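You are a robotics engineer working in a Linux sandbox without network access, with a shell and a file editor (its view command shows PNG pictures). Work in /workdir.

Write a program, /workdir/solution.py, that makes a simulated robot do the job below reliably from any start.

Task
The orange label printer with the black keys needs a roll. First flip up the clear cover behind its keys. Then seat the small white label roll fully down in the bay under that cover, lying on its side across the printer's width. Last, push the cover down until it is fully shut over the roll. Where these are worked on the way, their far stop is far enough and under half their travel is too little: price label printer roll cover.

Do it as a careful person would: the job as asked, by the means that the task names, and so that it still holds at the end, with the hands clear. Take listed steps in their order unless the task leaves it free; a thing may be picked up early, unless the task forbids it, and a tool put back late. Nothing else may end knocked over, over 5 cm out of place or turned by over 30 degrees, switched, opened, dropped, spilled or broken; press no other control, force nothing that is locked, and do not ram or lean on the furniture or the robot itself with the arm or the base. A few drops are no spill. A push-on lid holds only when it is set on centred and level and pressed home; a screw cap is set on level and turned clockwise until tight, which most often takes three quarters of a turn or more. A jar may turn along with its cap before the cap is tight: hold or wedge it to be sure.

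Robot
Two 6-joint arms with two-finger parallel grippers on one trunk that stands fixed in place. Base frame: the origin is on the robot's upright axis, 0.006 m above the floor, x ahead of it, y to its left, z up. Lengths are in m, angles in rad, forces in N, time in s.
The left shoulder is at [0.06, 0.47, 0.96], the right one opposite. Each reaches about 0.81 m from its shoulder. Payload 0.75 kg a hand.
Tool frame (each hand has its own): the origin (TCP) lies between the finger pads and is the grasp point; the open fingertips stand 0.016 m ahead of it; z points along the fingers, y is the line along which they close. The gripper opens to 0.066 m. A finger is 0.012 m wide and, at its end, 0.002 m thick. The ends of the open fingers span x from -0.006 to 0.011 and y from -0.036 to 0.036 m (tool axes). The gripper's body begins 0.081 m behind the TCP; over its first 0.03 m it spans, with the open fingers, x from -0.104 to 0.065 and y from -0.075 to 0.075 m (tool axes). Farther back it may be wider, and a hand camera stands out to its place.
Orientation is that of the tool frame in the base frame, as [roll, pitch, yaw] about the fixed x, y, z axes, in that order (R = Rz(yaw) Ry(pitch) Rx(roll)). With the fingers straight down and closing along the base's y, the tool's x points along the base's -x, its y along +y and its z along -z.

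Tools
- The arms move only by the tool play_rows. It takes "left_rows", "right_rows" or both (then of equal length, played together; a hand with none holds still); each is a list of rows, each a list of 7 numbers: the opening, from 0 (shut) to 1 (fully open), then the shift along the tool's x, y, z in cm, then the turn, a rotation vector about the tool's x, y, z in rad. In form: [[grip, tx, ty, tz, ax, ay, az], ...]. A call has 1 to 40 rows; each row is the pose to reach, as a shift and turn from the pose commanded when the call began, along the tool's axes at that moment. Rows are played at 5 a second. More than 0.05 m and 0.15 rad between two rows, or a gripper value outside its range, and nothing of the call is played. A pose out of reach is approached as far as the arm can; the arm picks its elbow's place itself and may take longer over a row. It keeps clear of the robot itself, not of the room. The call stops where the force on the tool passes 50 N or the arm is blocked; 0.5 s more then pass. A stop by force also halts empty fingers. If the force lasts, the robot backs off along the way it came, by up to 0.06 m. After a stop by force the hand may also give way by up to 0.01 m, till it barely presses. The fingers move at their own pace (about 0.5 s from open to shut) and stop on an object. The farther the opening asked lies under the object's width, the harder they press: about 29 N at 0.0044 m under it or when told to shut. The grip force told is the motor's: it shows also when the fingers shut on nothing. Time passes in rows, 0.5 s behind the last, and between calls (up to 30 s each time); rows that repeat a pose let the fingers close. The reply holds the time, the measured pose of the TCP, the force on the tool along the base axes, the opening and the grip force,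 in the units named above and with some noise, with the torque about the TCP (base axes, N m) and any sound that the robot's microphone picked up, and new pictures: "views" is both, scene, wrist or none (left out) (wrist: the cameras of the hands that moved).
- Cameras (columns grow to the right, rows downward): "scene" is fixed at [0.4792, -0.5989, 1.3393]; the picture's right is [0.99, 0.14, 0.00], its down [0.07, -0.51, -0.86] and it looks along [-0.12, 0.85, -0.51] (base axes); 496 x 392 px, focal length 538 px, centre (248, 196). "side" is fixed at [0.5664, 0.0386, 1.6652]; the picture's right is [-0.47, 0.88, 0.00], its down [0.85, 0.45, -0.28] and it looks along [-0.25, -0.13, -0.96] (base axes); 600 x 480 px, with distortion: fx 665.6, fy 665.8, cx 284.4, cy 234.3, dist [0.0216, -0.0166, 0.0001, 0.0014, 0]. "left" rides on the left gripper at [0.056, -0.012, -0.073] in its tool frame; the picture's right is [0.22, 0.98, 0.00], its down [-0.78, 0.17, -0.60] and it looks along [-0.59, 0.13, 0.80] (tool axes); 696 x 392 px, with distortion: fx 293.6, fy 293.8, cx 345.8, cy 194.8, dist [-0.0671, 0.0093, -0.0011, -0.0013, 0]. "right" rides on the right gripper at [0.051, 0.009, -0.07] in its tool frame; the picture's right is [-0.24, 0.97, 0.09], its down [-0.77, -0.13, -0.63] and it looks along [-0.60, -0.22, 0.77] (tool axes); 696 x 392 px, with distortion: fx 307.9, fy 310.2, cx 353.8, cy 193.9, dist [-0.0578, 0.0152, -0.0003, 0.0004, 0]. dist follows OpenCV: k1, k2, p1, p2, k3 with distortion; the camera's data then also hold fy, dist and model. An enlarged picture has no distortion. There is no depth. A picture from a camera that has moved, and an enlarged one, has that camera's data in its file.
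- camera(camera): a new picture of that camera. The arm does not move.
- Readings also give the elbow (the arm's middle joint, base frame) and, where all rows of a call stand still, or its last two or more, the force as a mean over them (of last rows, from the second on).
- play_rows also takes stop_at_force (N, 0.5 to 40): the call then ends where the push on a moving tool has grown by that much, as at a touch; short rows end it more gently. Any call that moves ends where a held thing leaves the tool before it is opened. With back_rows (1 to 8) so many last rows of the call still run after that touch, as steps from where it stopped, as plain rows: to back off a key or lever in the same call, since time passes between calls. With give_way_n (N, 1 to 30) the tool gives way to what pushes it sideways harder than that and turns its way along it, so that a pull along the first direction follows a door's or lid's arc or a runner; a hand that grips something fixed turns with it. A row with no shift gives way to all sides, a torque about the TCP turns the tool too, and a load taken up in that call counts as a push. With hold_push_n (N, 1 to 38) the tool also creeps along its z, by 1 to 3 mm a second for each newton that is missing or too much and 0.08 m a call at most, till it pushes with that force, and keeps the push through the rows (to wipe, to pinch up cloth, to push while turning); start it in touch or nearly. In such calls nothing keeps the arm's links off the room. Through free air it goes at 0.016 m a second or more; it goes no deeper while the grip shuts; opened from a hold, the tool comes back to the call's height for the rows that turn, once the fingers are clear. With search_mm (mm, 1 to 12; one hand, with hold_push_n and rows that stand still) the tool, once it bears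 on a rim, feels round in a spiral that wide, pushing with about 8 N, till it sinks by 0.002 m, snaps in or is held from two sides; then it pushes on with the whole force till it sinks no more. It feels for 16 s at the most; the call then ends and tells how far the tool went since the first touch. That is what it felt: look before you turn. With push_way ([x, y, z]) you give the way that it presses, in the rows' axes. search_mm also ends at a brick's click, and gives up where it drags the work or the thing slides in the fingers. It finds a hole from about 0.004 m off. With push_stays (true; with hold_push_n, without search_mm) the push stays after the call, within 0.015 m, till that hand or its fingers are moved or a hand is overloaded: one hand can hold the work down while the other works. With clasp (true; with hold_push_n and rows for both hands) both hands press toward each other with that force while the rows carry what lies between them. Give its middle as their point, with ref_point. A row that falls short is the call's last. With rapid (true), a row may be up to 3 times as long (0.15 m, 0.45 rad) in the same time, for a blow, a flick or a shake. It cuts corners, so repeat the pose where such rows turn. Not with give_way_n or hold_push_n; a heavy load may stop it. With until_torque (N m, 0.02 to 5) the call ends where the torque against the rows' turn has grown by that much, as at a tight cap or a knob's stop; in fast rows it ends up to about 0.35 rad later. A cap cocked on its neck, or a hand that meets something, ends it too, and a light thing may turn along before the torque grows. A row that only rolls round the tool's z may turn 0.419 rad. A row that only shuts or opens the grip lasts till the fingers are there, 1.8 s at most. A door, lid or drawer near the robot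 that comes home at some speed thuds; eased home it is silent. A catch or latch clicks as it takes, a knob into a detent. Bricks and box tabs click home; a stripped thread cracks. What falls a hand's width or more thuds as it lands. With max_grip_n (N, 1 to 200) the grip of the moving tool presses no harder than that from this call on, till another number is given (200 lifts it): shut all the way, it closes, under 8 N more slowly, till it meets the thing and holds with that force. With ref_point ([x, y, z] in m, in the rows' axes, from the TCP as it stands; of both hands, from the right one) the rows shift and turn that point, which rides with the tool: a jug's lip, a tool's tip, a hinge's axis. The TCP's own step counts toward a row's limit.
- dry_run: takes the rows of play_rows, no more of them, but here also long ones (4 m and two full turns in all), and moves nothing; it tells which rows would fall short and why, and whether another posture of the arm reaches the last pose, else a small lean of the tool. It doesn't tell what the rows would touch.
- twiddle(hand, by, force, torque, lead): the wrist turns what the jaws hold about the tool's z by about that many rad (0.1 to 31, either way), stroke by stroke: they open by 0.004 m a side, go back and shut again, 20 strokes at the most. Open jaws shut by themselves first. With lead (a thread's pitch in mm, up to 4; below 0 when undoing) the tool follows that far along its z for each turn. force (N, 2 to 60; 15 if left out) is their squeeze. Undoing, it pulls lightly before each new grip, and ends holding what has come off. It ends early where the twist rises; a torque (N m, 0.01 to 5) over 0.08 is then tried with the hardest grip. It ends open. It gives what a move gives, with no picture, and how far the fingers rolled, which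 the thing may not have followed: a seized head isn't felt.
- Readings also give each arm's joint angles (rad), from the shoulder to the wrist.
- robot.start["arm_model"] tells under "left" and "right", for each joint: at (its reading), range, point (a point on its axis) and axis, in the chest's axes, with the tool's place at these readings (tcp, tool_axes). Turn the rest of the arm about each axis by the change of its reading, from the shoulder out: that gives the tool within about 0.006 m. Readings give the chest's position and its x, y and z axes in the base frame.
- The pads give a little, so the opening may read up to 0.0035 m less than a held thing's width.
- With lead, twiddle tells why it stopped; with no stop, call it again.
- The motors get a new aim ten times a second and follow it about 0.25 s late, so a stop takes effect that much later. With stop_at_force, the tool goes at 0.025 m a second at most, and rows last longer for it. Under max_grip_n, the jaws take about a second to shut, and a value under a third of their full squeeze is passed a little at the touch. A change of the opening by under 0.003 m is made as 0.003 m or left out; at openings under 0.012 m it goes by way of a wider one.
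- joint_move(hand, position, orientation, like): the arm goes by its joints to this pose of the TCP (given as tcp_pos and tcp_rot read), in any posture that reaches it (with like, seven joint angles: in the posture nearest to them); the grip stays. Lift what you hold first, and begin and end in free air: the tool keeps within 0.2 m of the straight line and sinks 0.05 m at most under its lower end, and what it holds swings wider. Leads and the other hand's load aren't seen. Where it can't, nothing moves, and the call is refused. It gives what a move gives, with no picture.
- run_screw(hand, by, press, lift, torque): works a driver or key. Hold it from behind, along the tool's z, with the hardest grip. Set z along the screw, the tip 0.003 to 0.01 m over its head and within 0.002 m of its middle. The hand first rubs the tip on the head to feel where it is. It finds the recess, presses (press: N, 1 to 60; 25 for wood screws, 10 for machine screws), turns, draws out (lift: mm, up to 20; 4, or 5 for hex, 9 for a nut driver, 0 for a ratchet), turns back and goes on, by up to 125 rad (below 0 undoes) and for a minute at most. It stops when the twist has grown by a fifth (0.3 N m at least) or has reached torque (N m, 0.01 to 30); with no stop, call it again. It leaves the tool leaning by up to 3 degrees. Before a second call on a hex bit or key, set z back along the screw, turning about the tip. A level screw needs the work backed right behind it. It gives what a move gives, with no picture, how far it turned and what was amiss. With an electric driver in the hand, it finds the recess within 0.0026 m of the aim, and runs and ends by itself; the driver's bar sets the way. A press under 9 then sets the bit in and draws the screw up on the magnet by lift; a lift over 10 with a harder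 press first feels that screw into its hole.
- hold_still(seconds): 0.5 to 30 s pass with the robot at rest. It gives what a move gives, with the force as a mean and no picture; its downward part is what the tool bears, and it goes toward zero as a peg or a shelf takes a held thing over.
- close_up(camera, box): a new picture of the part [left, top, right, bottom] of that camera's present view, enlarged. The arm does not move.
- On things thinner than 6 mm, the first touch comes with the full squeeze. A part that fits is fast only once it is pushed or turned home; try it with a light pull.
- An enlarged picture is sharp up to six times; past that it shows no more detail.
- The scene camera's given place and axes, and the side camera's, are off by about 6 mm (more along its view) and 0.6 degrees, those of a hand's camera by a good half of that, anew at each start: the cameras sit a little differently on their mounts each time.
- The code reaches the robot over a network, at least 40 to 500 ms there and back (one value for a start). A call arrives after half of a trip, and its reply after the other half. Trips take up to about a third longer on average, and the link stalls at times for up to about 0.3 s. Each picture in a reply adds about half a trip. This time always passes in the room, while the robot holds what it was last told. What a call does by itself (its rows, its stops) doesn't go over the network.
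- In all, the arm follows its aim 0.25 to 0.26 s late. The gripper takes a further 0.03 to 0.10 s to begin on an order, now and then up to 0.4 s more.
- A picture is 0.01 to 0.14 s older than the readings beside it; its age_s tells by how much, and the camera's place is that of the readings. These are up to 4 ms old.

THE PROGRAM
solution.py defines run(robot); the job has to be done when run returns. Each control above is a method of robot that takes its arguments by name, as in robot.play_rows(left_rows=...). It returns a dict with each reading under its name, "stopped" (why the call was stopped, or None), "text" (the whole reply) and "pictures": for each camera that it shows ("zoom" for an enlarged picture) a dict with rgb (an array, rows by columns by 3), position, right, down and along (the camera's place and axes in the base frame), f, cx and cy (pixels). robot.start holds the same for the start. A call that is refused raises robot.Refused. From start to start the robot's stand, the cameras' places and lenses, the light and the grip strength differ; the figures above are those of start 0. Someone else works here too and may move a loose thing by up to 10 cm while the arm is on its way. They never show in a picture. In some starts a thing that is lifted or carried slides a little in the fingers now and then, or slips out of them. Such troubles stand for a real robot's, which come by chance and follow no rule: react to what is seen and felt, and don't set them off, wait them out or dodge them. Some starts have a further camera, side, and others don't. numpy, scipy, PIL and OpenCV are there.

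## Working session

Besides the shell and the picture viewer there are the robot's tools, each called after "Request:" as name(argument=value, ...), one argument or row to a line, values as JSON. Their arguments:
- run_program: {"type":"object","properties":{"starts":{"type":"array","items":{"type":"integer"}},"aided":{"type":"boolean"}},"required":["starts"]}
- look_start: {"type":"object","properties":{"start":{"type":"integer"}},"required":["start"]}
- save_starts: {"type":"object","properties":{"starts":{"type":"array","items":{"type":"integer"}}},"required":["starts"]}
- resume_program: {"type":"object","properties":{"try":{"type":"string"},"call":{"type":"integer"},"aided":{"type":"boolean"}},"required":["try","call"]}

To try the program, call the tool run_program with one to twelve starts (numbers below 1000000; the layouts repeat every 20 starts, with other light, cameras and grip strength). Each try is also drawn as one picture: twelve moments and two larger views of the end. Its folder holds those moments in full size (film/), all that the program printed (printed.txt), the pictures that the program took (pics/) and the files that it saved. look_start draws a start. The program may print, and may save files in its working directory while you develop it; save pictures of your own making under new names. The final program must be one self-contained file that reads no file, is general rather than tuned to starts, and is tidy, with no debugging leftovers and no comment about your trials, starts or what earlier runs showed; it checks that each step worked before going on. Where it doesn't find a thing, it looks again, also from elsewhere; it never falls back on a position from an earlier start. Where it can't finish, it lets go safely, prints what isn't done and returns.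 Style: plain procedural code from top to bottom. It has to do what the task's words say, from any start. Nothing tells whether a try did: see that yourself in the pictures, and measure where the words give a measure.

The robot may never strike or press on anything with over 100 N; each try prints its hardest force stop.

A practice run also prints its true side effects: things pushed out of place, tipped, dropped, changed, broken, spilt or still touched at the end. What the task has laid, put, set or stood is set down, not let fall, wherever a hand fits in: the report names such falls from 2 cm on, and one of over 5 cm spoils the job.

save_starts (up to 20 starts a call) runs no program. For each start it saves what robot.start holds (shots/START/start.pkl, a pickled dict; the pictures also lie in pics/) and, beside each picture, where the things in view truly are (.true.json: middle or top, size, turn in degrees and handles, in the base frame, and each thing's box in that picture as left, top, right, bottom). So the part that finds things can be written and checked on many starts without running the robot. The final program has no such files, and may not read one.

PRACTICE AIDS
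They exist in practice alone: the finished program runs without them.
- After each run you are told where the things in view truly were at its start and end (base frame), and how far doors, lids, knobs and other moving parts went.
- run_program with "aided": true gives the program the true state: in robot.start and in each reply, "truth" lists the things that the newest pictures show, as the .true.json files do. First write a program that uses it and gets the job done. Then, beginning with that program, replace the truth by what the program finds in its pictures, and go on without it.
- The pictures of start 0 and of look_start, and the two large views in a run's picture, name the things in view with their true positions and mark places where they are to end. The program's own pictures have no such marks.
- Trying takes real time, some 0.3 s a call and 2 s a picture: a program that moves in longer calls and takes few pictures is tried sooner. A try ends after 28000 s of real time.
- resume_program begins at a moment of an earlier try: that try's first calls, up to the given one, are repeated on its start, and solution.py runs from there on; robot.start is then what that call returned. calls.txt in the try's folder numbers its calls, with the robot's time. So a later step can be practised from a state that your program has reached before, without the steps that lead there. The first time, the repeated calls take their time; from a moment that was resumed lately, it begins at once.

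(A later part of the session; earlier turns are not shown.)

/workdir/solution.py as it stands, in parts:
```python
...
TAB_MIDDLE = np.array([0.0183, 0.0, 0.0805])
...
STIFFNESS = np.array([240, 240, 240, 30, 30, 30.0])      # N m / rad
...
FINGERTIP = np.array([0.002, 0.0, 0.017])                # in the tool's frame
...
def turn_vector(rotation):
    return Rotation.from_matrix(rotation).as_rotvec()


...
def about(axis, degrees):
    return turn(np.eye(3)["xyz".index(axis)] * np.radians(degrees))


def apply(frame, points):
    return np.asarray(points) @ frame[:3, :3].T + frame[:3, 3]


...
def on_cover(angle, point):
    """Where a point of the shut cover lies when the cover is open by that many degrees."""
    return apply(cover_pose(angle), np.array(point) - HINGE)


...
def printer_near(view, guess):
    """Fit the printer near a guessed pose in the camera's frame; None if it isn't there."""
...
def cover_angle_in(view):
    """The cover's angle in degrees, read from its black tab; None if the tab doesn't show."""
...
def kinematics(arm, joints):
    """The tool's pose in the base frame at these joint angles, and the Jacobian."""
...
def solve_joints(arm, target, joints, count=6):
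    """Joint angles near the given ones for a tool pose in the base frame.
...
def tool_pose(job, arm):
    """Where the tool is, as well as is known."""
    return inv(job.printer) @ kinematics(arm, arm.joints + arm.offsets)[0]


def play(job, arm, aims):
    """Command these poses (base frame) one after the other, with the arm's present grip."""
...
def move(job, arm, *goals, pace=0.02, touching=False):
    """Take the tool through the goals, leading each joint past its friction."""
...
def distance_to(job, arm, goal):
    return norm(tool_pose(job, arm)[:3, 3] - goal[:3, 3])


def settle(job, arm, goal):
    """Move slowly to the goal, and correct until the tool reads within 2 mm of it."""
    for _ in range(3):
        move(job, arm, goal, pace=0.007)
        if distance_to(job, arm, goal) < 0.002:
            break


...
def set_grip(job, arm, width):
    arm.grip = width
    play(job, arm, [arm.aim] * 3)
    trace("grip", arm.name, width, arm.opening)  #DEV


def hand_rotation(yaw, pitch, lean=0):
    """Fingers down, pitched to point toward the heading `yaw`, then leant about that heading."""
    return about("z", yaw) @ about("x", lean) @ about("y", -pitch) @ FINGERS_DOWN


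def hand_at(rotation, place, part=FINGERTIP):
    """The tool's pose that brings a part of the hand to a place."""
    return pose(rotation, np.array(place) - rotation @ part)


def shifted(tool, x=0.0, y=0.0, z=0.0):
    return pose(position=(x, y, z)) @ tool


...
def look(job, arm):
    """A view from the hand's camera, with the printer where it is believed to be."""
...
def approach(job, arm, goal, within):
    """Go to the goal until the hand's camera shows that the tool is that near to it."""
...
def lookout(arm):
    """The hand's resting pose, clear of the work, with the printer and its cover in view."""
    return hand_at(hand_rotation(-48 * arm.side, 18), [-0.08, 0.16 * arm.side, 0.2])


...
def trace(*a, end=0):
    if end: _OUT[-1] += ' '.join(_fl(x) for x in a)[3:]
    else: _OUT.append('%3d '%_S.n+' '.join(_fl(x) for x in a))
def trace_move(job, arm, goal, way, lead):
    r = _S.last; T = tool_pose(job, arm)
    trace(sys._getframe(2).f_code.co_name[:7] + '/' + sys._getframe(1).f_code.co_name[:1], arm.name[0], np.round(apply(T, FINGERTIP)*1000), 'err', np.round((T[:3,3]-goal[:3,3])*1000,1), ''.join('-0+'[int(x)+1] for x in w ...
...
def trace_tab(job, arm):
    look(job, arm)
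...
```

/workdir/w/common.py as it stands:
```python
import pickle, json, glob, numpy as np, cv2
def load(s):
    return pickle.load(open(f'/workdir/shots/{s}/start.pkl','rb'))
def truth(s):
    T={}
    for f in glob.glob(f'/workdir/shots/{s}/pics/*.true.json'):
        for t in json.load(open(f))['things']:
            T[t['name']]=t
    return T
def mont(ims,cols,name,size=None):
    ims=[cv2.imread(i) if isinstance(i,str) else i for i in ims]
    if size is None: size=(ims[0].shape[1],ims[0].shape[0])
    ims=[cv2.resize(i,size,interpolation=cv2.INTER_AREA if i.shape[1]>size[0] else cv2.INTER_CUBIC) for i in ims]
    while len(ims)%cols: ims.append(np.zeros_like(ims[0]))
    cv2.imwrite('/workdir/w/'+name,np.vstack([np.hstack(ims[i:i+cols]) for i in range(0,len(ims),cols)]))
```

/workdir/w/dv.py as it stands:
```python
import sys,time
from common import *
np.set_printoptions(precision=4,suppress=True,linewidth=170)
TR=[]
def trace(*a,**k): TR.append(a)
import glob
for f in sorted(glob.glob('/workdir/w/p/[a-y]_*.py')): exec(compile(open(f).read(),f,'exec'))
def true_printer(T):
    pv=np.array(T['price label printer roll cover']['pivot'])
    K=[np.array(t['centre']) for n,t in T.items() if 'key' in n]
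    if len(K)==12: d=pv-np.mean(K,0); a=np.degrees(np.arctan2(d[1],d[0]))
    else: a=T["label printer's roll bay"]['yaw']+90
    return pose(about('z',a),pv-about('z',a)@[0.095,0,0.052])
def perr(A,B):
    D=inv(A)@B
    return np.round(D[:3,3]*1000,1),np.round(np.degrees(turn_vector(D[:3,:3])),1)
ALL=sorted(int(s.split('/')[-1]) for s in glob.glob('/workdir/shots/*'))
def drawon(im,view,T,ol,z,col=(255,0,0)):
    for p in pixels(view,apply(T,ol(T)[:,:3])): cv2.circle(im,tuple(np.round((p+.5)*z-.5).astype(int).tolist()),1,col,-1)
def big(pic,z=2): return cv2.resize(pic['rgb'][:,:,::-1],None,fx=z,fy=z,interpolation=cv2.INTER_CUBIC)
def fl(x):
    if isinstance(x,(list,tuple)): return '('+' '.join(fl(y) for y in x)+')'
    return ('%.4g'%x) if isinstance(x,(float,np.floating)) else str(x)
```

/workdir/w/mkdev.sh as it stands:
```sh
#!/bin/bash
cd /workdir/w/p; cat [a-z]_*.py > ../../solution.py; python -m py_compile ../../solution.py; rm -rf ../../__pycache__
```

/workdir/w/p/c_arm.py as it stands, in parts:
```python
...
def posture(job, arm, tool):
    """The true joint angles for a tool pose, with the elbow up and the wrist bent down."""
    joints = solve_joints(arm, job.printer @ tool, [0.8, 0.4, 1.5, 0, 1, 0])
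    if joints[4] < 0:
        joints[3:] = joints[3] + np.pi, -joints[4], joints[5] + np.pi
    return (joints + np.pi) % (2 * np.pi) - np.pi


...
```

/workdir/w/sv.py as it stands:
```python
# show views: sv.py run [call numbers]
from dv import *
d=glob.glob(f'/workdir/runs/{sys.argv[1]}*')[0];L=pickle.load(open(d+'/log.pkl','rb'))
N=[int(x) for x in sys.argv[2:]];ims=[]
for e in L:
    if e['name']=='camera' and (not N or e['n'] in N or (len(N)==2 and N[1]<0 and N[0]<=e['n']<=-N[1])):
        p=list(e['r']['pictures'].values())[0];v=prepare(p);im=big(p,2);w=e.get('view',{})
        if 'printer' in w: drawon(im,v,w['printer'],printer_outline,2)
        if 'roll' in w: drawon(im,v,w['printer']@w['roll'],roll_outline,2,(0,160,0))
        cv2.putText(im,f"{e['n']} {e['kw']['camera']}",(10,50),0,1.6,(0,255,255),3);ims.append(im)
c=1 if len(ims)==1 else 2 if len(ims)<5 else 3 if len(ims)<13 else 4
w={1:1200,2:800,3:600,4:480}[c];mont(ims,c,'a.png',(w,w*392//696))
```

```bash
cd /workdir && cut -c1-150 runs/012_start14/out.txt | grep -v true | sed -n 1,30p; echo ...; cut -c1-150 runs/012_start14/out.txt | grep -v true | grep -A32 -m1 rolls
```

```text
  3 printer (0.4482 -0.1223 0.7986) -5.03
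  4 approac/m l (-81 159 200) err (-1 -1.3 0.2) ++-+-- (1 -3 -16 3 -3 -4) F (-11 14 -4) 0.066
  5   sight l 376 0.96 e (-15.6 -19.1 15) (-1.8 0.9 -3.2)  3 (6 -6 -14 45 3 -48) (446 -122 795) -4.7
  6 approac/m r (-80 -162 200) err (-0.1 -1.6 0.3) -+++-- (2 -1 3 -2 -8 2) F (1 2 7) 0.066
  7   sight r 348 0.99 e (-6.3 -1 10.9) (2.6 0.8 0)  7 (-24 -20 2 52 9 -27) (448 -115 796) -5.1
  7 tab 0 0.85 1
  8 approac/m r (-56 3 104) err (-0.6 1.2 -1.2) ++---+ (3 -4 -16 -4 0 0) F (-7 -13 1) 0.046
  9   sight r 296 0.97 e (-7.9 4.4 -2.8) (0.3 0.6 0.8)  3 (-15 -7 7 48 -10 -13) (451 -113 791) -5.3
 10 approac/m r (-12 2 85) err (-1.8 0.9 -2.2) -+---- (-4 -7 -18 1 0 -8) F (-10 -12 2) 0.046
 11   sight r 160 0.84 e (0 -0.4 -0.2) (-0.1 0 -0.1)  0 (-16 -7 7 47 -10 -13) (451 -113 791) -5.2
 12 settle/m r (18 3 75) err (-1.4 1.4 0.1) -+-+-- (-6 -6 -16 -6 -1 0) F (-14 -11 3) 0.046
 13 grip right 0 0.0294
 14 approac/m l (1 152 117) err (-1.2 2.3 -2.8) -+++-- (-2 -2 -5 5 -3 -4) F (2 -2 5) 0
 15   sight l 300 0.79 e (-0.5 0.2 -4.7) (0.6 -0.3 -0.1)  4 (-13 -13 17 46 -18 -77) (451 -113 791) -5.2
 16 approac/m l (2 91 78) err (0.3 0.5 -2) ++-+-- (3 -6 -13 9 -4 -2) F (-12 11 3) 0
 17   sight l 240 0.63 e (-0.4 0.2 -0.3) (0.1 -0.1 -0.1)  0 (-13 -13 17 45 -18 -78) (451 -113 791) -5.2
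 18 approac/m l (1 55 63) err (-0.9 0.2 -1.4) ++-+-- (1 -3 -20 8 2 1) F (-13 12 5) 0
 19 SETBACK the hand's camera does not show the printer
 20 grip right 0.0394 0.0394
 21 withdra/m l (-79 161 199) err (0.7 1.4 -0.7) +-+-++ (3 -38 -7 -3 6 4) F (13 -16 0) 0
 22 withdra/m r (-79 -161 203) err (1.1 -0.8 3.1) --+++- (-3 -34 6 4 3 -6) F (11 9 3) 0.0394
 23 approac/m r (-83 -161 199) err (-3 -1 -1.3) ++++0- (3 0 -4 -3 2 0) F (2 0 5) 0.066
 24   sight r 331 0.99 e (-1 0 -0.2) (0.3 0.1 0.5)  2 (-15 -6 6 49 -8 -15) (451 -112 791) -5.3
 24 tab -0.1 0.89 1
 25 approac/m r (-58 1 103) err (-1.9 -0.4 -2.2) ++---+ (0 -3 -19 -2 -3 -2) F (-7 -13 2) 0.046
 26   sight r 272 0.93 e (-0.4 1.2 0.6) (0.1 0.1 0)  1 (-13 -6 5 49 -9 -14) (451 -112 791) -5.3
 27 approac/m r (-10 2 86) err (0.1 0.8 -1.1) -+---- (-6 -8 -14 1 -7 -7) F (-11 -11 2) 0.046
 28   sight r 158 0.84 e (0.1 -0.1 -0.4) (0 0 -0.1)  0 (-14 -6 4 49 -9 -14) (451 -112 791) -5.3
 29 settle/m r (18 3 75) err (-0.9 1.1 0) -+-+-- (-9 -7 -14 0 -8 -13) F (-14 -11 2) 0.046
 30 grip right 0 0.0293
...
107 rolls ((1 (31 140 14) 0) (1 (31 140 14) 0) (0.57 (118 -124 14) -25))
107 plan 3.937 right -0.3091 (42 16)
108    >> right hand out of reach, approached as far as the arm can: row 17 (row 17: the arm would meet the other arm; short by 0.004 m and 0.017 rad)
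108 pick_ro/m r (-6 119 152) err (0.4 -3.9 -2.9) ++---+ (8 6 -38 -12 1 29) F (-14 -22 -4) 0.0658
109    >> right hand out of reach, approached as far as the arm can: row 2 (row 2: the arm would meet the other arm; short by 0.019 m and 0.0 rad)
109 pick_ro/m r (-7 116 145) err (-2 -6.6 71.4) +++--+ (8 89 95 -74 -184 153) F (3 6 6) 0.0658
110   roll 1 (-2.8 -0.6 3.9) (28.2 139.5 17.5) (0 0.8 0.5)
111    >> right hand out of reach, approached as far as the arm can: row 3 (row 3: the arm would meet the other arm; short by 0.004 m and 0.0 rad)
111 pick_ro/m r (-3 113 173) err (-9.4 -19.6 138.1) +++--+ (42 205 203 -418 -368 548) F (5 7 6) 0.0439
112   roll 0 (0 0 3) (28.2 139.5 20.5) (0 0.8 0.5)
112 SETBACK the roll is no longer where it was
113    >> left hand out of reach, approached as far as the arm can: row 1 (row 1: the arm would meet the other arm; short by 0.007 m and 0.017 rad)
113 approac/m l (-81 161 203) err (-0.9 1.3 2.7) 0+-+0+ (-3 1 -13 5 -2 0) F (4 -6 4) 0.0658
114   sight l 362 0.96 e (-0.4 -0.1 0.3) (-0.3 0.2 -0.3)  1 (-15 -23 27 54 -19 -85) (453 -112 791) -4.9
114 rolls ((1 (31 140 14) 0) (1 (31 140 14) 0) (0.43 (-2 14 58) -90))
115    >> right hand out of reach, approached as far as the arm can: row 1 (row 1: the arm would meet the other arm; short by 0.013 m and 0.017 rad)
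115 approac/m r (-4 113 180) err (70.5 272.1 -21.6) --++-- (-442 -838 1008 529 -109 -1440) F (-14 -22 -7) 0.0658
116   sight r 96 0.94 e (-0.8 -0.5 -1.3) (-0.1 -0.2 -0.4)  2 (-15 -6 6 49 -5 -12) (454 -112 791) -4.8
117    >> right hand out of reach, approached as far as the arm can: row 1 (row 1: the arm would meet the other arm; short by 0.026 m and 0.087 rad)
117 approac/m r (-5 112 179) err (70.3 271.8 -22.9) --++-- (-453 -846 1014 539 -117 -1454) F (-13 -20 -7) 0.0658
118   sight r 96 0.94 e (-0.1 0 -0.1) (0 -0.3 -0.1)  1 (-14 -6 6 48 -5 -11) (454 -111 791) -4.7
119    >> right hand out of reach, approached as far as the arm can: row 1 (row 1: the arm would meet the other arm; short by 0.027 m and 0.087 rad)
119 approac/m r (-5 112 179) err (70.3 271.8 -22.9) --++-- (-462 -854 1022 550 -125 -1466) F (-12 -21 -6) 0.0658
120   sight r 96 0.94 e (0 0 -0.1) (0 -0.2 -0.1)  0 (-14 -6 6 47 -6 -10) (455 -111 791) -4.7
121    >> right hand out of reach, approached as far as the arm can: row 1 (row 1: the arm would meet the other arm; short by 0.027 m and 0.087 rad)
121 approac/m r (-5 112 179) err (70.2 271.8 -23) --++-- (-471 -862 1030 560 -133 -1476) F (-13 -20 -7) 0.0658
122   sight r 96 0.94 e (-0.1 0 0) (0 -0.1 0)  0 (-14 -6 6 46 -6 -10) (455 -111 791) -4.7
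123 printer (0.4518 -0.1234 0.8005) -3.096
124    >> right hand out of reach, approached as far as the arm can: row 1 (row 1: the arm would meet the other arm; short by 0.027 m and 0.087 rad)
124 approac/m r (1 125 170) err (75.3 284.5 -32.1) --++-- (-531 -896 1032 594 -104 -1570) F (-13 -21 -7) 0.0658
125   sight r 61 0.66 e (-1.1 0 7.9) (0.4 -0.5 1.9)  8 (-11 -8 5 45 -10 -13) (454 -121 794) -4.4
126    >> right hand out of reach, approached as far as the arm can: row 1 (row 1: the arm would meet the other arm; short by 0.028 m and 0.087 rad)
126 approac/m r (-5 124 178) err (69.9 283.5 -23.9) --++-- (-521 -896 1056 590 -132 -1529) F (-13 -21 -7) 0.0658
```

```bash
cd /workdir/w && python sv.py 012_start14 17 19 && cat > x1.py <<'E'


def unlatch_cover(job, angle):
    left, right = job.left, job.right
    at_tab = hand_at(hand_rotation(0, 38, 15), on_cover(angle, TAB_MIDDLE), [-0.0005, 0, 0.012])
    right.grip = 0.046
    approach(job, right, shifted(at_tab, x=-0.075, z=0.03), 0.02)
    approach(job, right, shifted(at_tab, x=-0.03, z=0.012), 0.006)
    settle(job, right, at_tab)
    set_grip(job, right, 0)
    trace("gf", _S.last['right_gripper_force'])
    *way_in, on_display = [hand_at(hand_rotation(-85, pitch) @ about("z", -8), [0.002, y, z]) for pitch, y, z in
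                           ((42, 0.15, 0.12), (54, 0.09, 0.08), (58, 0.055, 0.064), (58, 0.03, 0.052))]
    left.grip = 0
    for tool, within in zip(way_in, (0.03, 0.012, 0.006)):
        approach(job, left, tool, within)
    move(job, left, on_display, pace=0.008, touching=True)
    press(job, left, [3, 0, -27])
    pinch = tool_pose(job, right)
    for f in range(3, 31, 3):
        press(job, right, [0.2 * f, 0, f])
        trace('  left', np.round(apply(tool_pose(job, left), FINGERTIP) * 1000, 1), _S.last['left_wrist_force'])
        v = look(job, right); fit = printer_near(v, v.printer)
        if fit:
            D = inv(v.printer) @ fit.pose; v.printer = fit.pose
            trace('  printer', np.round(D[:3, 3] * 1000, 1), np.round(np.degrees(turn_vector(D[:3, :3])), 1)); cover_angle_in(v)
        if distance_to(job, right, pinch) > 0.012: break
    set_grip(job, right, 0.04)
    move(job, left, *way_in[::-1], lookout(left))
    move(job, right, shifted(tool_pose(job, right), x=-0.04, z=0.03))


def press(job, arm, force):
    tool, jacobian = kinematics(arm, arm.joints + arm.offsets)
    push = job.printer[:3, :3] @ force
    give = jacobian.T @ np.r_[push, np.cross(tool[:3, :3] @ FINGERTIP, push)] / STIFFNESS
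    now, then = solve_joints(arm, arm.aim, arm.joints), arm.joints + (arm.low + arm.high) / 2 + give
    play(job, arm, [kinematics(arm, aim)[0] for aim in np.linspace(now, then, 3 + int(np.abs(then - now).max() / 0.01))])
    trace_move(job, arm, inv(job.printer) @ tool, np.zeros(6), give)  #DEV


def swing_cover_up(job, angle, beyond):
    right = job.right
    rim, finger_back = [0.0255, -0.01, 0.051], [-0.0076, 0, 0.003]
    arc = [hand_at(hand_rotation(15, 28 + 0.22 * a), on_cover(a, rim), finger_back)
           for a in np.linspace(np.clip(angle, 30, 70), 89 + beyond, 8)]
    approach(job, right, hand_at(hand_rotation(15, 30), [-0.04, -0.01, 0.10]), 0.01)
    set_grip(job, right, 0)
    move(job, right, shifted(arc[0], x=-0.03))
    for a in arc:
        move(job, right, a, pace=0.006, touching=True)
        trace_tab(job, right)
    1 / 0
E
./mkdev.sh; cat x1.py >> ../solution.py
```

```text
(no output)
```

View /workdir/w/a.png

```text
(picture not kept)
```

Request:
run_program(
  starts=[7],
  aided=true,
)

```text
start 7: the program ran to its end; ended at 177 s after 120 calls; force stops 0; side effects: labeller lid is still touched; picture: runs/013_start7/film.png
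truly, at the start (base frame, m): price label printer roll cover middle [0.527, -0.067, 0.869], turned to -0.0 degrees (shut 0.0, open 90.0); label roll middle [0.501, 0.072, 0.809], turned -86.0 degrees; label printer's roll bay top [0.531, -0.067, 0.845], turned -86.0 degrees; price label printer print key middle [0.396, -0.11, 0.823], slid to -0.0 (shut 0.0, open 0.002); price label printer nine key middle [0.416, -0.109, 0.827], slid to -0.0 (shut 0.0, open 0.002); price label printer zero key middle [0.393, -0.077, 0.823], slid to -0.0 (shut 0.0, open 0.002); price label printer six key middle [0.436, -0.108, 0.832], slid to -0.0 (shut 0.0, open 0.002); price label printer eight key middle [0.413, -0.075, 0.827], slid to -0.0 (shut 0.0, open 0.002); price label printer three key middle [0.456, -0.106, 0.837], slid to -0.0 (shut 0.0, open 0.002); price label printer five key middle [0.433, -0.074, 0.832], slid to -0.0 (shut 0.0, open 0.002); price label printer clear key middle [0.391, -0.043, 0.823], slid to -0.0 (shut 0.0, open 0.002); price label printer two key middle [0.453, -0.072, 0.837], slid to -0.0 (shut 0.0, open 0.002); price label printer seven key middle [0.411, -0.041, 0.827], slid to -0.0 (shut 0.0, open 0.002); price label printer four key middle [0.431, -0.04, 0.832], slid to -0.0 (shut 0.0, open 0.002); price label printer one key middle [0.451, -0.039, 0.837], slid to -0.0 (shut 0.0, open 0.002); price label printer middle [0.476, -0.071, 0.823], turned -86.0 degrees
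truly, at the end (base frame, m): price label printer roll cover middle [0.629, -0.042, 0.894], turned to 83.8 degrees (shut 0.0, open 90.0); label roll middle [0.501, 0.072, 0.809], turned -86.0 degrees; label printer's roll bay top [0.575, -0.057, 0.845], turned -75.0 degrees; price label printer middle [0.522, -0.072, 0.823], turned -75.0 degrees; price label printer two key middle [0.499, -0.078, 0.837], slid to -0.0 (shut 0.0, open 0.002); price label printer cord middle [0.676, -0.031, 0.814]; price label printer three key middle [0.508, -0.111, 0.837], slid to -0.0 (shut 0.0, open 0.002); price label printer one key middle [0.49, -0.045, 0.837], slid to -0.0 (shut 0.0, open 0.002); price label printer plug middle [0.705, -0.071, 0.817], turned 165.0 degrees; wax cartridge middle [0.718, 0.011, 0.867], turned -46.0 degrees; price label printer five key middle [0.48, -0.083, 0.832], slid to -0.0 (shut 0.0, open 0.002); price label printer six key middle [0.489, -0.116, 0.832], slid to -0.0 (shut 0.0, open 0.002); price label printer four key middle [0.471, -0.05, 0.832], slid to -0.0 (shut 0.0, open 0.002); left practice nail middle [0.632, -0.171, 0.811], turned -74.0 degrees; price label printer eight key middle [0.461, -0.088, 0.827], slid to -0.0 (shut 0.0, open 0.002); price label printer nine key middle [0.47, -0.121, 0.827], slid to -0.0 (shut 0.0, open 0.002)
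truly, parts that move: price label printer roll cover turns from 0 (shut) to 90 (open) degrees: -0 at the start, -0 to 83.8 on the way, 83.8 at the end; price label printer print key slides from 0 (shut) to 2 (open) mm: -0 at the start, -0 to -0 on the way, -0 at the end; price label printer nine key slides from 0 (shut) to 2 (open) mm: -0 at the start, -0 to -0 on the way, -0 at the end; price label printer zero key slides from 0 (shut) to 2 (open) mm: -0 at the start, -0 to -0 on the way, -0 at the end; price label printer six key slides from 0 (shut) to 2 (open) mm: -0 at the start, -0 to -0 on the way, -0 at the end; price label printer eight key slides from 0 (shut) to 2 (open) mm: -0 at the start, -0 to -0 on the way, -0 at the end; price label printer three key slides from 0 (shut) to 2 (open) mm: -0 at the start, -0 to -0 on the way, -0 at the end; price label printer five key slides from 0 (shut) to 2 (open) mm: -0 at the start, -0 to -0 on the way, -0 at the end

  File "solution.py", line 969, in open_cover
    swing_cover_up(job, angle, min(2 * attempt, 8) if angle > 70 else 0)
    ~~~~~~~~~~~~~~^^^^^^^^^^^^^^^^^^^^^^^^^^^^^^^^^^^^^^^^^^^^^^^^^^^^^^
  File "solution.py", line 1159, in swing_cover_up
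    1 / 0
    ~~^~~
ZeroDivisionError: division by zero
```

```bash
cd /workdir && cut -c1-150 runs/013_start7/out.txt | grep -A200 gf | grep -v -e approac -e File -e '\^'
```

```text
 13 gf 30.8
 15       true ((0 (0.571 -0.064 0.848)) (0.501 0.072 0.809))
 15   sight l 307 0.83 e (-1.3 -2.5 -0.7) (0.1 0.5 -0.1)  1 (-25 1 4 50 -9 1) (481 -70 793) 4.2
 17   sight l 227 0.64 e (0.1 0.3 -0.1) (0.1 0 0.1)  0 (-25 0 6 50 -10 2) (481 -70 793) 4.2
 19   sight l 188 0.56 e (-0.3 0.2 -0.4) (0.1 0.1 -0.2)  0 (-25 0 7 49 -10 2) (481 -70 793) 4.3
 20 unlatch/m l (2 30 53) err (-0.4 0 1) ++---+ (3 -2 -15 7 -5 -5) F (-16 15 6) 0
 21 unlatch/p l (-1 28 52) err (-2.6 -2.4 -0.9) 000000 (-7 72 42 -88 -53 0) F (3 -8 28) 0
 22 unlatch/p r (19 1 74) err (0 -0.1 0) 000000 (-1 -8 -5 -7 -9 0) F (-6 -5 -3) 0.0294
 22   left (-0.7 27.9 51.7) (2.7 -7.9 26.3)
 23       true ((0 (0.572 -0.064 0.847)) (0.501 0.072 0.809))
 23   printer (1 -0.5 -0.3) (-0.3 0 0)
 23 tab 0 0.88 0.78
 24 unlatch/p r (19 1 74) err (0.1 0.2 0.1) 000000 (-2 -15 -11 -13 -18 0) F (-8 -7 -6) 0.0294
 24   left (-0.7 27.9 51.7) (3.5 -7.7 28.3)
 25       true ((0.1 (0.572 -0.064 0.847)) (0.501 0.072 0.809))
 25   printer (1 -0.3 -0.3) (-0.4 0 -0.1)
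 25 tab 0.1 0.89 0.78
 26 unlatch/p r (19 2 74) err (0 0.4 -0.1) 000000 (-3 -23 -16 -20 -28 0) F (-9 -3 -3) 0.0294
 26   left (-0.6 28 51.6) (3 -7.9 28.3)
 27       true ((0.1 (0.572 -0.064 0.848)) (0.501 0.072 0.809))
 27   printer (1.1 -0.3 -0.4) (-0.6 0 0)
 27 tab 0.1 0.86 0.78
 28 unlatch/p r (21 3 75) err (1.3 1.3 1) 000000 (-4 -30 -22 -26 -37 0) F (-11 -8 -6) 0.0294
 28   left (-0.5 28.1 51.8) (3.2 -9.1 28)
 29       true ((0.1 (0.573 -0.062 0.848)) (0.501 0.072 0.809))
 29   printer (2.5 -0.1 0.3) (-1.5 0 0.3)
 29 tab 0.1 0.83 0.78
 30 unlatch/p r (23 6 78) err (2.2 2.8 2.6) 000000 (-5 -38 -27 -32 -48 0) F (-12 -8 -10) 0.029
 30   left (-0.4 28.3 52) (2.5 -6.8 29.5)
 31       true ((0.1 (0.575 -0.059 0.85)) (0.501 0.072 0.809))
 31   printer (5.1 -0.6 2.3) (-3.8 0 1.1)
 31 tab 0.1 0.78 0.71
 32 unlatch/p r (27 12 82) err (3.4 4.9 4.1) 000000 (-6 -46 -33 -37 -58 0) F (-14 -12 -16) 0.0282
 32   left (0.3 28.8 52.4) (1.2 -4.8 31.6)
 33       true ((0.2 (0.578 -0.054 0.853)) (0.501 0.072 0.809))
 34 grip right 0.04 0.0414
 35 unlatch/m l (-79 160 199) err (0.6 0 -1.4) +---++ (2 -42 -19 0 6 1) F (0 1 -10) 0
 36 unlatch/m r (-5 17 133) err (-0.9 -0.8 -4.4) +-+-++ (4 -45 4 -15 -1 14) F (12 12 -4) 0.0402
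 38       true ((0 (0.585 -0.058 0.847)) (0.501 0.072 0.809))
 38   sight r 356 1 e (-14.8 0.2 -0.7) (0.1 0.3 -4.1) MOVED 1 (4 8 -2 -11 -15 -36) (495 -70 793) 8.4
 40   sight r 337 1 e (0.1 0.1 0.2) (0 0.2 0.1)  0 (4 8 -3 -10 -13 -35) (494 -70 793) 8.3
 40 tab 0 0.96 1
 42   sight r 190 0.88 e (-0.4 1 1) (0.1 -0.3 -0.1)  1 (6 8 -6 -12 -13 -33) (495 -69 793) 8.4
 44   sight r 124 0.87 e (-0.2 -0.3 -0.2) (0 -0.2 -0.1)  0 (6 9 -6 -12 -13 -34) (495 -69 793) 8.5
 45 settle/m r (18 2 74) err (-1 0.2 -1.3) -+-++- (-3 -5 -13 -11 -1 9) F (-14 -14 2) 0.0459
 46 grip right 0 0.0293
 46 gf 31.1
 48       true ((0 (0.585 -0.057 0.848)) (0.501 0.072 0.809))
 48   sight l 305 0.82 e (0.6 -0.2 1) (-0.1 -0.1 0)  0 (-26 -2 9 50 -9 0) (495 -69 793) 8.5
 50   sight l 232 0.68 e (-0.3 0.3 -0.2) (-0.1 0 -0.2)  0 (-26 -2 8 50 -8 0) (495 -70 793) 8.5
 52   sight l 186 0.55 e (0.2 0.4 -0.4) (0 0 -0.1)  0 (-27 -1 8 50 -8 -1) (495 -70 793) 8.5
 53 unlatch/m l (2 30 53) err (-0.2 0.2 1) ++---+ (2 -2 -18 -5 -2 10) F (-15 14 6) 0
 54 unlatch/p l (-1 28 52) err (-3.2 -2.3 -0.8) 000000 (-7 73 43 -79 -51 0) F (10 -14 26) 0
 55 unlatch/p r (19 2 74) err (0.1 0.1 -0.1) 000000 (-1 -8 -6 -5 -12 0) F (-2 -3 -1) 0.0294
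 55   left (-1 28.2 51.6) (8.4 -13.7 23.9)
 56       true ((0.1 (0.585 -0.058 0.847)) (0.501 0.072 0.809))
 56   printer (0.5 -0.1 -0.5) (-0.3 0 -0.2)
 56 tab 0.1 0.85 0.78
 57 unlatch/p r (19 2 74) err (0.1 0.3 0.1) 000000 (-2 -16 -11 -11 -23 0) F (-14 -13 -3) 0.0294
 57   left (-1 28.2 51.7) (9.6 -13.6 25.9)
 58       true ((0.1 (0.585 -0.058 0.848)) (0.501 0.072 0.809))
 58   printer (0.6 0 -0.5) (-0.5 0 -0.2)
 58 tab 0.1 0.85 0.74
 59 unlatch/p r (20 3 75) err (1.2 0.8 1.2) 000000 (-2 -23 -17 -16 -35 0) F (-10 -8 -7) 0.0294
 59   left (-1.2 28.4 51.6) (8.6 -12.4 25.8)
 60       true ((0.1 (0.586 -0.057 0.848)) (0.501 0.072 0.809))
 60   printer (1.9 0.1 0.5) (-1.1 0 0)
 60 tab 0.1 0.83 0.76
 61 unlatch/p r (23 6 78) err (2.7 3.2 2.8) 000000 (-3 -31 -22 -21 -47 0) F (-11 -9 -8) 0.029
 61   left (-1.2 28.8 51.8) (5.1 -9.1 27.9)
 62       true ((0.1 (0.589 -0.053 0.85)) (0.501 0.072 0.809))
 62   printer (4.9 -0.6 2.5) (-3.8 0.1 0.6)
 62 tab 0.1 0.78 0.64
 63 unlatch/p r (27 11 83) err (3.4 4.3 4.8) 000000 (-4 -39 -28 -25 -60 0) F (-15 -14 -12) 0.0282
 63   left (-0.8 29.4 52.3) (2.5 -5.7 28.9)
 64       true ((0.2 (0.592 -0.049 0.854)) (0.501 0.072 0.809))
 65 grip right 0.04 0.0414
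 66 unlatch/m l (-80 161 199) err (-0.2 0.5 -1.3) +---++ (3 -43 -15 -2 3 4) F (1 1 -10) 0
 67 unlatch/m r (-2 10 123) err (0.9 -0.7 -5.2) +-+-++ (3 -46 -1 3 4 -2) F (13 12 -5) 0.0402
 69       true ((0 (0.599 -0.051 0.847)) (0.501 0.072 0.809))
 69   sight r 348 1 e (-14.9 -0.4 0.1) (0.1 0.1 -3.8) MOVED 0 (5 8 -5 -11 -12 -34) (510 -69 793) 12.3
 71   sight r 334 1 e (0.1 -0.1 -0.1) (0 0.1 0)  0 (5 8 -5 -11 -12 -34) (510 -69 793) 12.3
 71 tab 0 0.97 1
 73   sight r 196 0.89 e (-0.7 -0.1 -0.1) (-0.1 -0.1 -0.1)  1 (5 8 -5 -11 -12 -34) (510 -69 793) 12.3
 75   sight r 121 0.86 e (0.3 0.3 0.2) (0 -0.2 -0.1)  1 (5 9 -7 -12 -12 -34) (510 -69 793) 12.4
 76 settle/m r (18 2 74) err (-1 0.6 -1) -+-++- (-6 -7 -14 19 1 -25) F (-13 -13 1) 0.0461
 77 grip right 0 0.0293
 77 gf 31.5
 79       true ((0 (0.599 -0.05 0.848)) (0.501 0.072 0.809))
 79   sight l 306 0.82 e (-0.1 -1 0.4) (0.2 0.1 0)  1 (-27 -1 7 49 -7 0) (510 -68 793) 12.5
 81   sight l 242 0.69 e (0 0.5 -0.7) (0.3 0.1 0.1)  1 (-27 -2 10 49 -9 0) (510 -68 793) 12.5
 83   sight l 195 0.59 e (-0.2 0.1 -0.1) (0.1 0.1 -0.1)  0 (-27 -2 11 48 -9 1) (510 -68 793) 12.5
 84 unlatch/m l (2 29 53) err (-0.2 -0.5 0.7) ++---+ (1 -4 -11 4 -2 -4) F (-15 13 7) 0
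 85 unlatch/p l (-3 28 51) err (-4.9 -1.9 -1.5) 000000 (-7 74 44 -72 -46 0) F (3 -8 26) 0
 86 unlatch/p r (19 1 74) err (0.1 -0.1 -0.2) 000000 (-1 -8 -6 -4 -14 0) F (-6 -6 -4) 0.0294
 86   left (-3.2 27.8 50.9) (0.9 -7.9 25.7)
 87       true ((0 (0.599 -0.051 0.847)) (0.501 0.072 0.809))
 87   printer (0.5 -0.4 -0.5) (-0.3 0 -0.1)
 87 tab 0 0.87 0.76
 88 unlatch/p r (19 1 74) err (0 0.2 0.1) 000000 (-1 -16 -11 -8 -29 0) F (-14 -12 -5) 0.0294
 88   left (-3.3 27.8 50.8) (1.7 -7.3 26.3)
 89       true ((0.1 (0.599 -0.051 0.847)) (0.501 0.072 0.809))
 89   printer (0.5 -0.2 -0.5) (-0.3 0 -0.1)
 89 tab 0.1 0.86 0.78
 90 unlatch/p r (20 3 75) err (1.5 1.3 1.5) 000000 (-2 -24 -17 -11 -43 0) F (-14 -11 -8) 0.0293
 90   left (-3.2 28 51) (0.6 -6.7 25.8)
 91       true ((0.1 (0.6 -0.049 0.848)) (0.501 0.072 0.809))
 91   printer (1.9 -0.4 0.6) (-1.5 0.1 0)
 91 tab 0.1 0.85 0.78
 92 unlatch/p r (24 7 79) err (3.1 3.4 3.5) 000000 (-3 -32 -23 -14 -58 0) F (-15 -13 -10) 0.029
 92   left (-3.1 28.4 51.1) (0.5 -5.3 27.4)
 93       true ((0.1 (0.603 -0.046 0.851)) (0.501 0.072 0.809))
 93   printer (5.6 -2 3.1) (-5.1 0 0.6)
 93 tab 0.1 0.76 0.79
 94 unlatch/p r (39 12 104) err (14 4.5 24.3) 000000 (-4 -40 -29 -17 -75 0) F (-4 -4 -7) 0.0282
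 94   left (-1.5 29.5 51.1) (0.1 -3.7 25.3)
 95       true ((18.3 (0.606 -0.043 0.853)) (0.501 0.072 0.809))
 96 grip right 0.04 0.041
 97 unlatch/m l (-79 161 200) err (0.6 0.8 -0.1) +---++ (3 -41 -16 -1 4 5) F (-1 2 -9) 0
 98 unlatch/m r (3 9 135) err (-0.3 0.8 -3.8) +-+-++ (1 -46 1 -6 -2 3) F (13 12 -5) 0.0402
100       true ((25.3 (0.608 -0.049 0.847)) (0.501 0.072 0.809))
100   sight r 354 1 e (-9.2 1.3 0.1) (0.1 0.1 -1.2) MOVED 0 (7 10 -8 -11 -12 -34) (519 -69 793) 13.7
100 tab 25.4 0.92 1
102   sight r 196 0.98 e (-0.3 -0.5 0.3) (0 -0.2 -0.2)  1 (6 9 -7 -12 -12 -34) (519 -69 793) 13.8
103 grip right 0 0
104 swing_c/m r (4 -10 68) err (-0.3 -0.2 -0.3) -+---+ (-2 -7 -11 -2 -10 1) F (-13 -10 2) 0
105 swing_c/m r (31 -9 70) err (-2.9 0.6 1) -+-++- (-4 0 -16 -5 -5 0) F (-23 -18 4) 0
106       true ((26.8 (0.61 -0.048 0.847)) (0.501 0.072 0.809))
107 swing_c/m r (38 -10 74) err (-2.4 0.1 -2.8) -0---+ (-4 -7 -16 -3 -14 1) F (-15 -12 6) 0
108       true ((31.1 (0.613 -0.047 0.847)) (0.501 0.072 0.809))
109 swing_c/m r (47 -9 86) err (-0.6 0.4 1.8) -----+ (-3 -38 -12 -2 -12 -4) F (-4 -3 -4) 0
110       true ((43.3 (0.613 -0.047 0.847)) (0.501 0.072 0.809))
111 swing_c/m r (56 -9 92) err (-0.5 0.8 0.7) -+---0 (-4 -5 -13 3 -7 -5) F (-12 -10 3) 0
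112       true ((51.5 (0.613 -0.047 0.847)) (0.501 0.072 0.809))
113 swing_c/m r (65 -9 96) err (-0.4 0.7 -0.6) -+---+ (-3 -8 -8 -8 -13 8) F (-15 -13 2) 0
114       true ((59.5 (0.613 -0.047 0.847)) (0.501 0.072 0.809))
115 swing_c/m r (75 -8 100) err (-0.4 1.1 -0.9) -+---+ (-4 -8 -13 -2 -6 1) F (-16 -12 2) 0
116       true ((67.5 (0.613 -0.047 0.847)) (0.501 0.072 0.809))
117 swing_c/m r (85 -8 102) err (-0.5 1 -1.4) -+---+ (-3 -9 -9 -9 -11 12) F (-16 -12 0) 0
118       true ((75.7 (0.613 -0.047 0.847)) (0.501 0.072 0.809))
119 swing_c/m r (95 -8 103) err (-0.6 1 -1.5) -+---+ (-3 -10 -8 -8 -13 7) F (-13 -10 3) 0
120       true ((83.8 (0.613 -0.047 0.847)) (0.501 0.072 0.809))
120 Traceback (most recent call last):
    _run(_Robot(robot))
    while steps and work_at(job, steps[0][0]):
    if step(job, attempt):
    swing_cover_up(job, angle, min(2 * attempt, 8) if angle > 70 else 0)
    1 / 0
ZeroDivisionError: division by zero
```

```bash
cd /workdir/w && cat t19.py vw.py t16.py; cat > cl.py <<'E'
from dv import *
from scipy.spatial import cKDTree
def box(x,y,z,s=0.005):
    g=[np.linspace(a,b,max(2,int(abs(b-a)/s)+2)) for a,b in(x,y,z)];V=np.stack(np.meshgrid(*g,indexing='ij'),-1)
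    m=np.ones(V.shape[:3],bool);m[1:-1,1:-1,1:-1]=False;return V[m]
def hand(op,side):
    o=[box((-.036,.028),(-.075,.075),(-.105,-.081)),box((-.032,.028),(-.03,.03),(-.23,-.1)),box((-.113,-.06),(-.024,.024),(-.143,-.105)),box((-.102,-.06),(-.024,.024),(-.105,-.088)),box((-.06,-.03),(-.012,.012),(-.135,-.105)),box((.03,.067),(side*.002,side*.028),(-.09,-.067))]
    for z in np.arange(.0175,-.081,-.003):
        t=min(1,(.0175-z)/.0575)
        for s in(-1,1): o.append(box((-.0024-.026*t,.0064+.021*t),(s*op/2,s*(op/2+.002+.026*t)),(z,z),.003))
    return np.vstack(o)
def top(X):
    u,v=X[:,0],np.abs(X[:,1]);h=np.minimum(.05,.0467+.235*u)+0.003*((u<-.015)&(v<.047))
    return np.where((np.abs(u)<.095)&(v<.06),h,0)
def cover_pts(a):
    X=np.vstack([box((.024,.094),(-.05,.05),(.079,.082),.003),box((.024,.027),(-.05,.05),(.051,.082),.003)]+[box((.024,.094),(s*.047,s*.05),(.051,.082),.003) for s in(-1,1)]+[box((.013,.024),(-.015,.015),(.077,.082),.003)])
    return on_cover(a,X)
def mkjob(s):
    S=load(s)
    arms=[SimpleNamespace(name=n,side=sd,model=S["arm_model"][n],chest=np.array(S["chest position"]),offsets=np.zeros(6),held=None) for n,sd in(("left",1),("right",-1))]
    return SimpleNamespace(arms=arms,left=arms[0],right=arms[1],printer=true_printer(truth(s)))
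E
cat > t25.py <<'E'
from cl import *
print(np.array(load(0)['arm_model']['right']['range']).T)
J=[mkjob(s) for s in(17,7,14,11)]
HL=hand(0,-1)
for spin in(90,-90):
  for hd in(0,15,25):
    R=about('y',20)@hand_rotation(hd,90)@about('z',spin)
    op=.05;sg=-np.sign(R[2,1])
    T=[hand_at(R,p,[.002,sg*op/2,.0177]) for p in([.024,-.004,.064],[.024,-.004,.075],[.035,-.004,.1],[.05,-.004,.13])]
    HR=hand(op,1);X=np.vstack([apply(t,HR) for t in T]);X0=apply(T[0],HR)
    cl=[int(1000*cKDTree(apply(hand_at(hand_rotation(-85,p)@about('z',-8),[.002,y,.047]),HL)).query(X)[0].min()) for p,y in((58,.012),(50,.012),(58,.016),(50,.016),(42,.016))]
    print(spin,hd,'cam y %.3f'%apply(T[0],[.051,.009,-.07])[1],'keys %.0f'%(1000*(X0[:,2]-top(X0))[X0[:,0]<-.012].min()),cl,*[np.round(posture(j,j.right,T[0])[2:],2) for j in J])
print(posture(J[0],J[0].right,lookout(J[0].right)))
E
python t25.py
```

```text
from dv import *
def mkjob(s):
    S=load(s)
    arms=[SimpleNamespace(name=n,side=d,model=S['arm_model'][n],chest=np.array(S['chest position']),offsets=np.zeros(6),held=None) for n,d in(('left',1),('right',-1))]
    job=SimpleNamespace(arms=arms,left=arms[0],right=arms[1],printer=true_printer(truth(s)));take_readings(job,S);return job
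if __name__=='__main__':
  for s in range(20):
    job=mkjob(s);t=time.time();TR.clear()
    arm,roll,p,l=plan_grasp(job,pose(position=[.03,.141,.0135]))
    print(s,fl(TR[0]),fl(best_lean(job,arm,inv(grasp_pose(roll,p,l))@roll)),round(time.time()-t,1),end=' ')
    try: plan_grasp(job,pose(about('z',90),SEAT));print(fl(TR[1]))
    except Setback: print('no')
from dv import *
M=pickle.load(open('mounts.pkl','rb'))
def occl(mount,lens,op,extra=None):
    im=np.zeros(lens.size[::-1],np.uint8)
    for s in(-1,1):
        X=np.array([[x,s*(op/2+y),z] for x,y,z in [(-.0024,0,.0177),(.0064,0,.0177),(.0077,.003,.016),(-.0157,.0036,-.02),(.0151,.0182,-.02),(.0151,0,-.02),(-.028,0,-.05),(-.028,.028,-.04),(.022,.028,-.04),(.022,0,-.045),(-.028,.028,-.07),(-.028,0,-.07)]])
        cv2.fillConvexPoly(im,cv2.convexHull(pixels(lens,apply(inv(mount),X)).astype(np.int32)),1)
    if extra is not None: cv2.fillConvexPoly(im,cv2.convexHull(pixels(lens,apply(inv(mount),extra)).astype(np.int32)),1)
    return im
def vis(h,tool,op,name='',pts=None,extra=None):
    N=[];E=[];K=[];rng=np.random.default_rng(0)
    for mount,lens in M[h]:
        im=occl(mount,lens,op,extra)
        for k in range(3):
            T=inv(tool@pose(turn(rng.normal(0,.02,3)),rng.normal(0,.003,3))@mount);ol=printer_outline(T);uv,n=project(lens,T,ol)
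            free=lambda uv:in_picture(lens,uv)&(sample(im,uv[None])[0]==0)
            ok=free(uv);N.append(ok.sum())
            J=np.array([((pixels(lens,apply(T@pose(turn(d[3:]),d[:3]),ol[ok,:3]))-uv[ok])*n[ok]).sum(1)/1e-5 for d in np.eye(6)*1e-5])
            C=inv(J@J.T/max(1,ok.sum())*10/0.5**2+np.eye(6)*100);p=apply(tool,FINGERTIP);A=np.c_[np.eye(3),np.cross(np.eye(3),p).T]
            E.append(np.sqrt(np.trace(A@C@A.T))*1000)
            if pts is not None: K.append(free(pixels(lens,apply(T,pts))))
    print(name.ljust(26),'n',np.percentile(N,[0,5,50]).astype(int),'err',np.percentile(E,[50,95,100]).round(1),np.mean(K,0).round(2) if K else '')
from vw import *
pts=np.array([on_cover(a,TAB_MIDDLE+[0,y,0]) for a in(0,45,90) for y in(-.017,.017)]+[[.035,.141,.013],[-.065,.141,.013],[.135,.141,.013],[.035,.24,.013],[.055,-.03,.06]])
for h,s in(('left',1),('right',-1)):
  for az,p,pos in((45,22,(-.08,.16,.2)),(52,15,(-.08,.16,.2)),(52,8,(-.08,.16,.2)),(48,10,(-.11,.16,.22)),(52,10,(-.11,.18,.22)),(52,5,(-.11,.18,.22))):
    vis(h,hand_at(hand_rotation(-az*s,p),np.array(pos)*[1,s,1]),.066,f'{h} {az} {p} {pos}',pts)
for p,y,z in((58,.16,.14),(40,.15,.12),(35,.15,.12),(58,.09,.09),(50,.09,.08),(45,.1,.085),(58,.055,.064),(58,.07,.064)):
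    vis('left',hand_at(hand_rotation(-85,p)@about('z',-8),[0,y,z]),0,f'hold {p} {y} {z}')
at_tab=hand_at(hand_rotation(0,35,17),TAB_MIDDLE,np.array([0.0005,0,0.0115]))
for x,z in((-.07,.05),(-.07,.035),(-.024,.012),(0,0)): vis('right',shifted(at_tab,x=x,z=z),.046,f'tab {x} {z}')
for p in(30,22): vis('right',hand_at(hand_rotation(15,p),[-0.03,-0.01,0.11]),.066,f'swing {p}')
for p,pos in((20,[-0.01,-0.04,0.165]),(12,[-0.01,-0.04,0.165]),(20,[-0.02,-0.05,0.14]),(25,[-0.01,-0.06,0.12])): vis('right',hand_at(hand_rotation(40,p),pos),.066,f'push {p} {pos}')
G=hand_rotation(-90,42,25);held=inv(grasp_pose(pose(),42,0,.009));over=seat_pose(held,25)
for x,y,z in((-.02,.141,-.005),(-.012,.07,.025),(-.012,.07,.015),(-.008,.035,.015),(-.008,.012,.016),(0,0,0)): vis('left',shifted(over,x,y,z),.027,f'seat {x} {y} {z}',extra=apply(held,ROLL_CORNERS))
[[-3.0543 -1.8151  0.      0.0349 -3.0543 -1.8326 -3.0543]
 [ 3.0543  1.2217  0.      3.1067  3.0543  2.1991  3.0543]]
90 0 cam y 0.045 keys 13 [1, 0, 2, 0, 0] [ 1.72 -1.5   1.13 -2.45] [ 1.65 -1.74  0.87 -2.46] [ 1.78 -1.65  1.01 -2.38] [ 1.44 -1.49  1.07 -2.61]
90 15 cam y 0.021 keys 10 [11, 10, 14, 13, 3] [ 1.95 -1.85  0.92 -2.18] [ 1.83 -2.22  0.67 -2.07] [ 1.99 -2.07  0.83 -2.07] [ 1.7  -1.83  0.82 -2.31]
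90 25 cam y 0.003 keys 7 [14, 13, 18, 17, 13] [ 2.07 -2.17  0.83 -1.94] [ 1.9  -2.66  0.62 -1.73] [ 2.08 -2.44  0.77 -1.8 ] [ 1.82 -2.17  0.71 -2.04]
-90 0 cam y -0.053 keys 13 [0, 0, 0, 0, 0] [ 1.7  -1.49  1.13  0.68] [ 1.63 -1.73  0.87  0.67] [ 1.76 -1.64  1.02  0.75] [ 1.42 -1.48  1.07  0.52]
-90 15 cam y -0.074 keys 11 [9, 6, 12, 7, 1] [ 1.94 -1.84  0.92  0.95] [ 1.82 -2.2   0.68  1.05] [ 1.97 -2.05  0.83  1.06] [ 1.68 -1.82  0.83  0.81]
-90 25 cam y -0.085 keys 8 [13, 12, 17, 16, 8] [ 2.06 -2.16  0.83  1.18] [ 1.9  -2.64  0.62  1.4 ] [ 2.07 -2.42  0.77  1.33] [ 1.81 -2.15  0.71  1.08]
[ 0.8466 -0.2515  2.0049 -0.0207  1.0755  0.0657]
```

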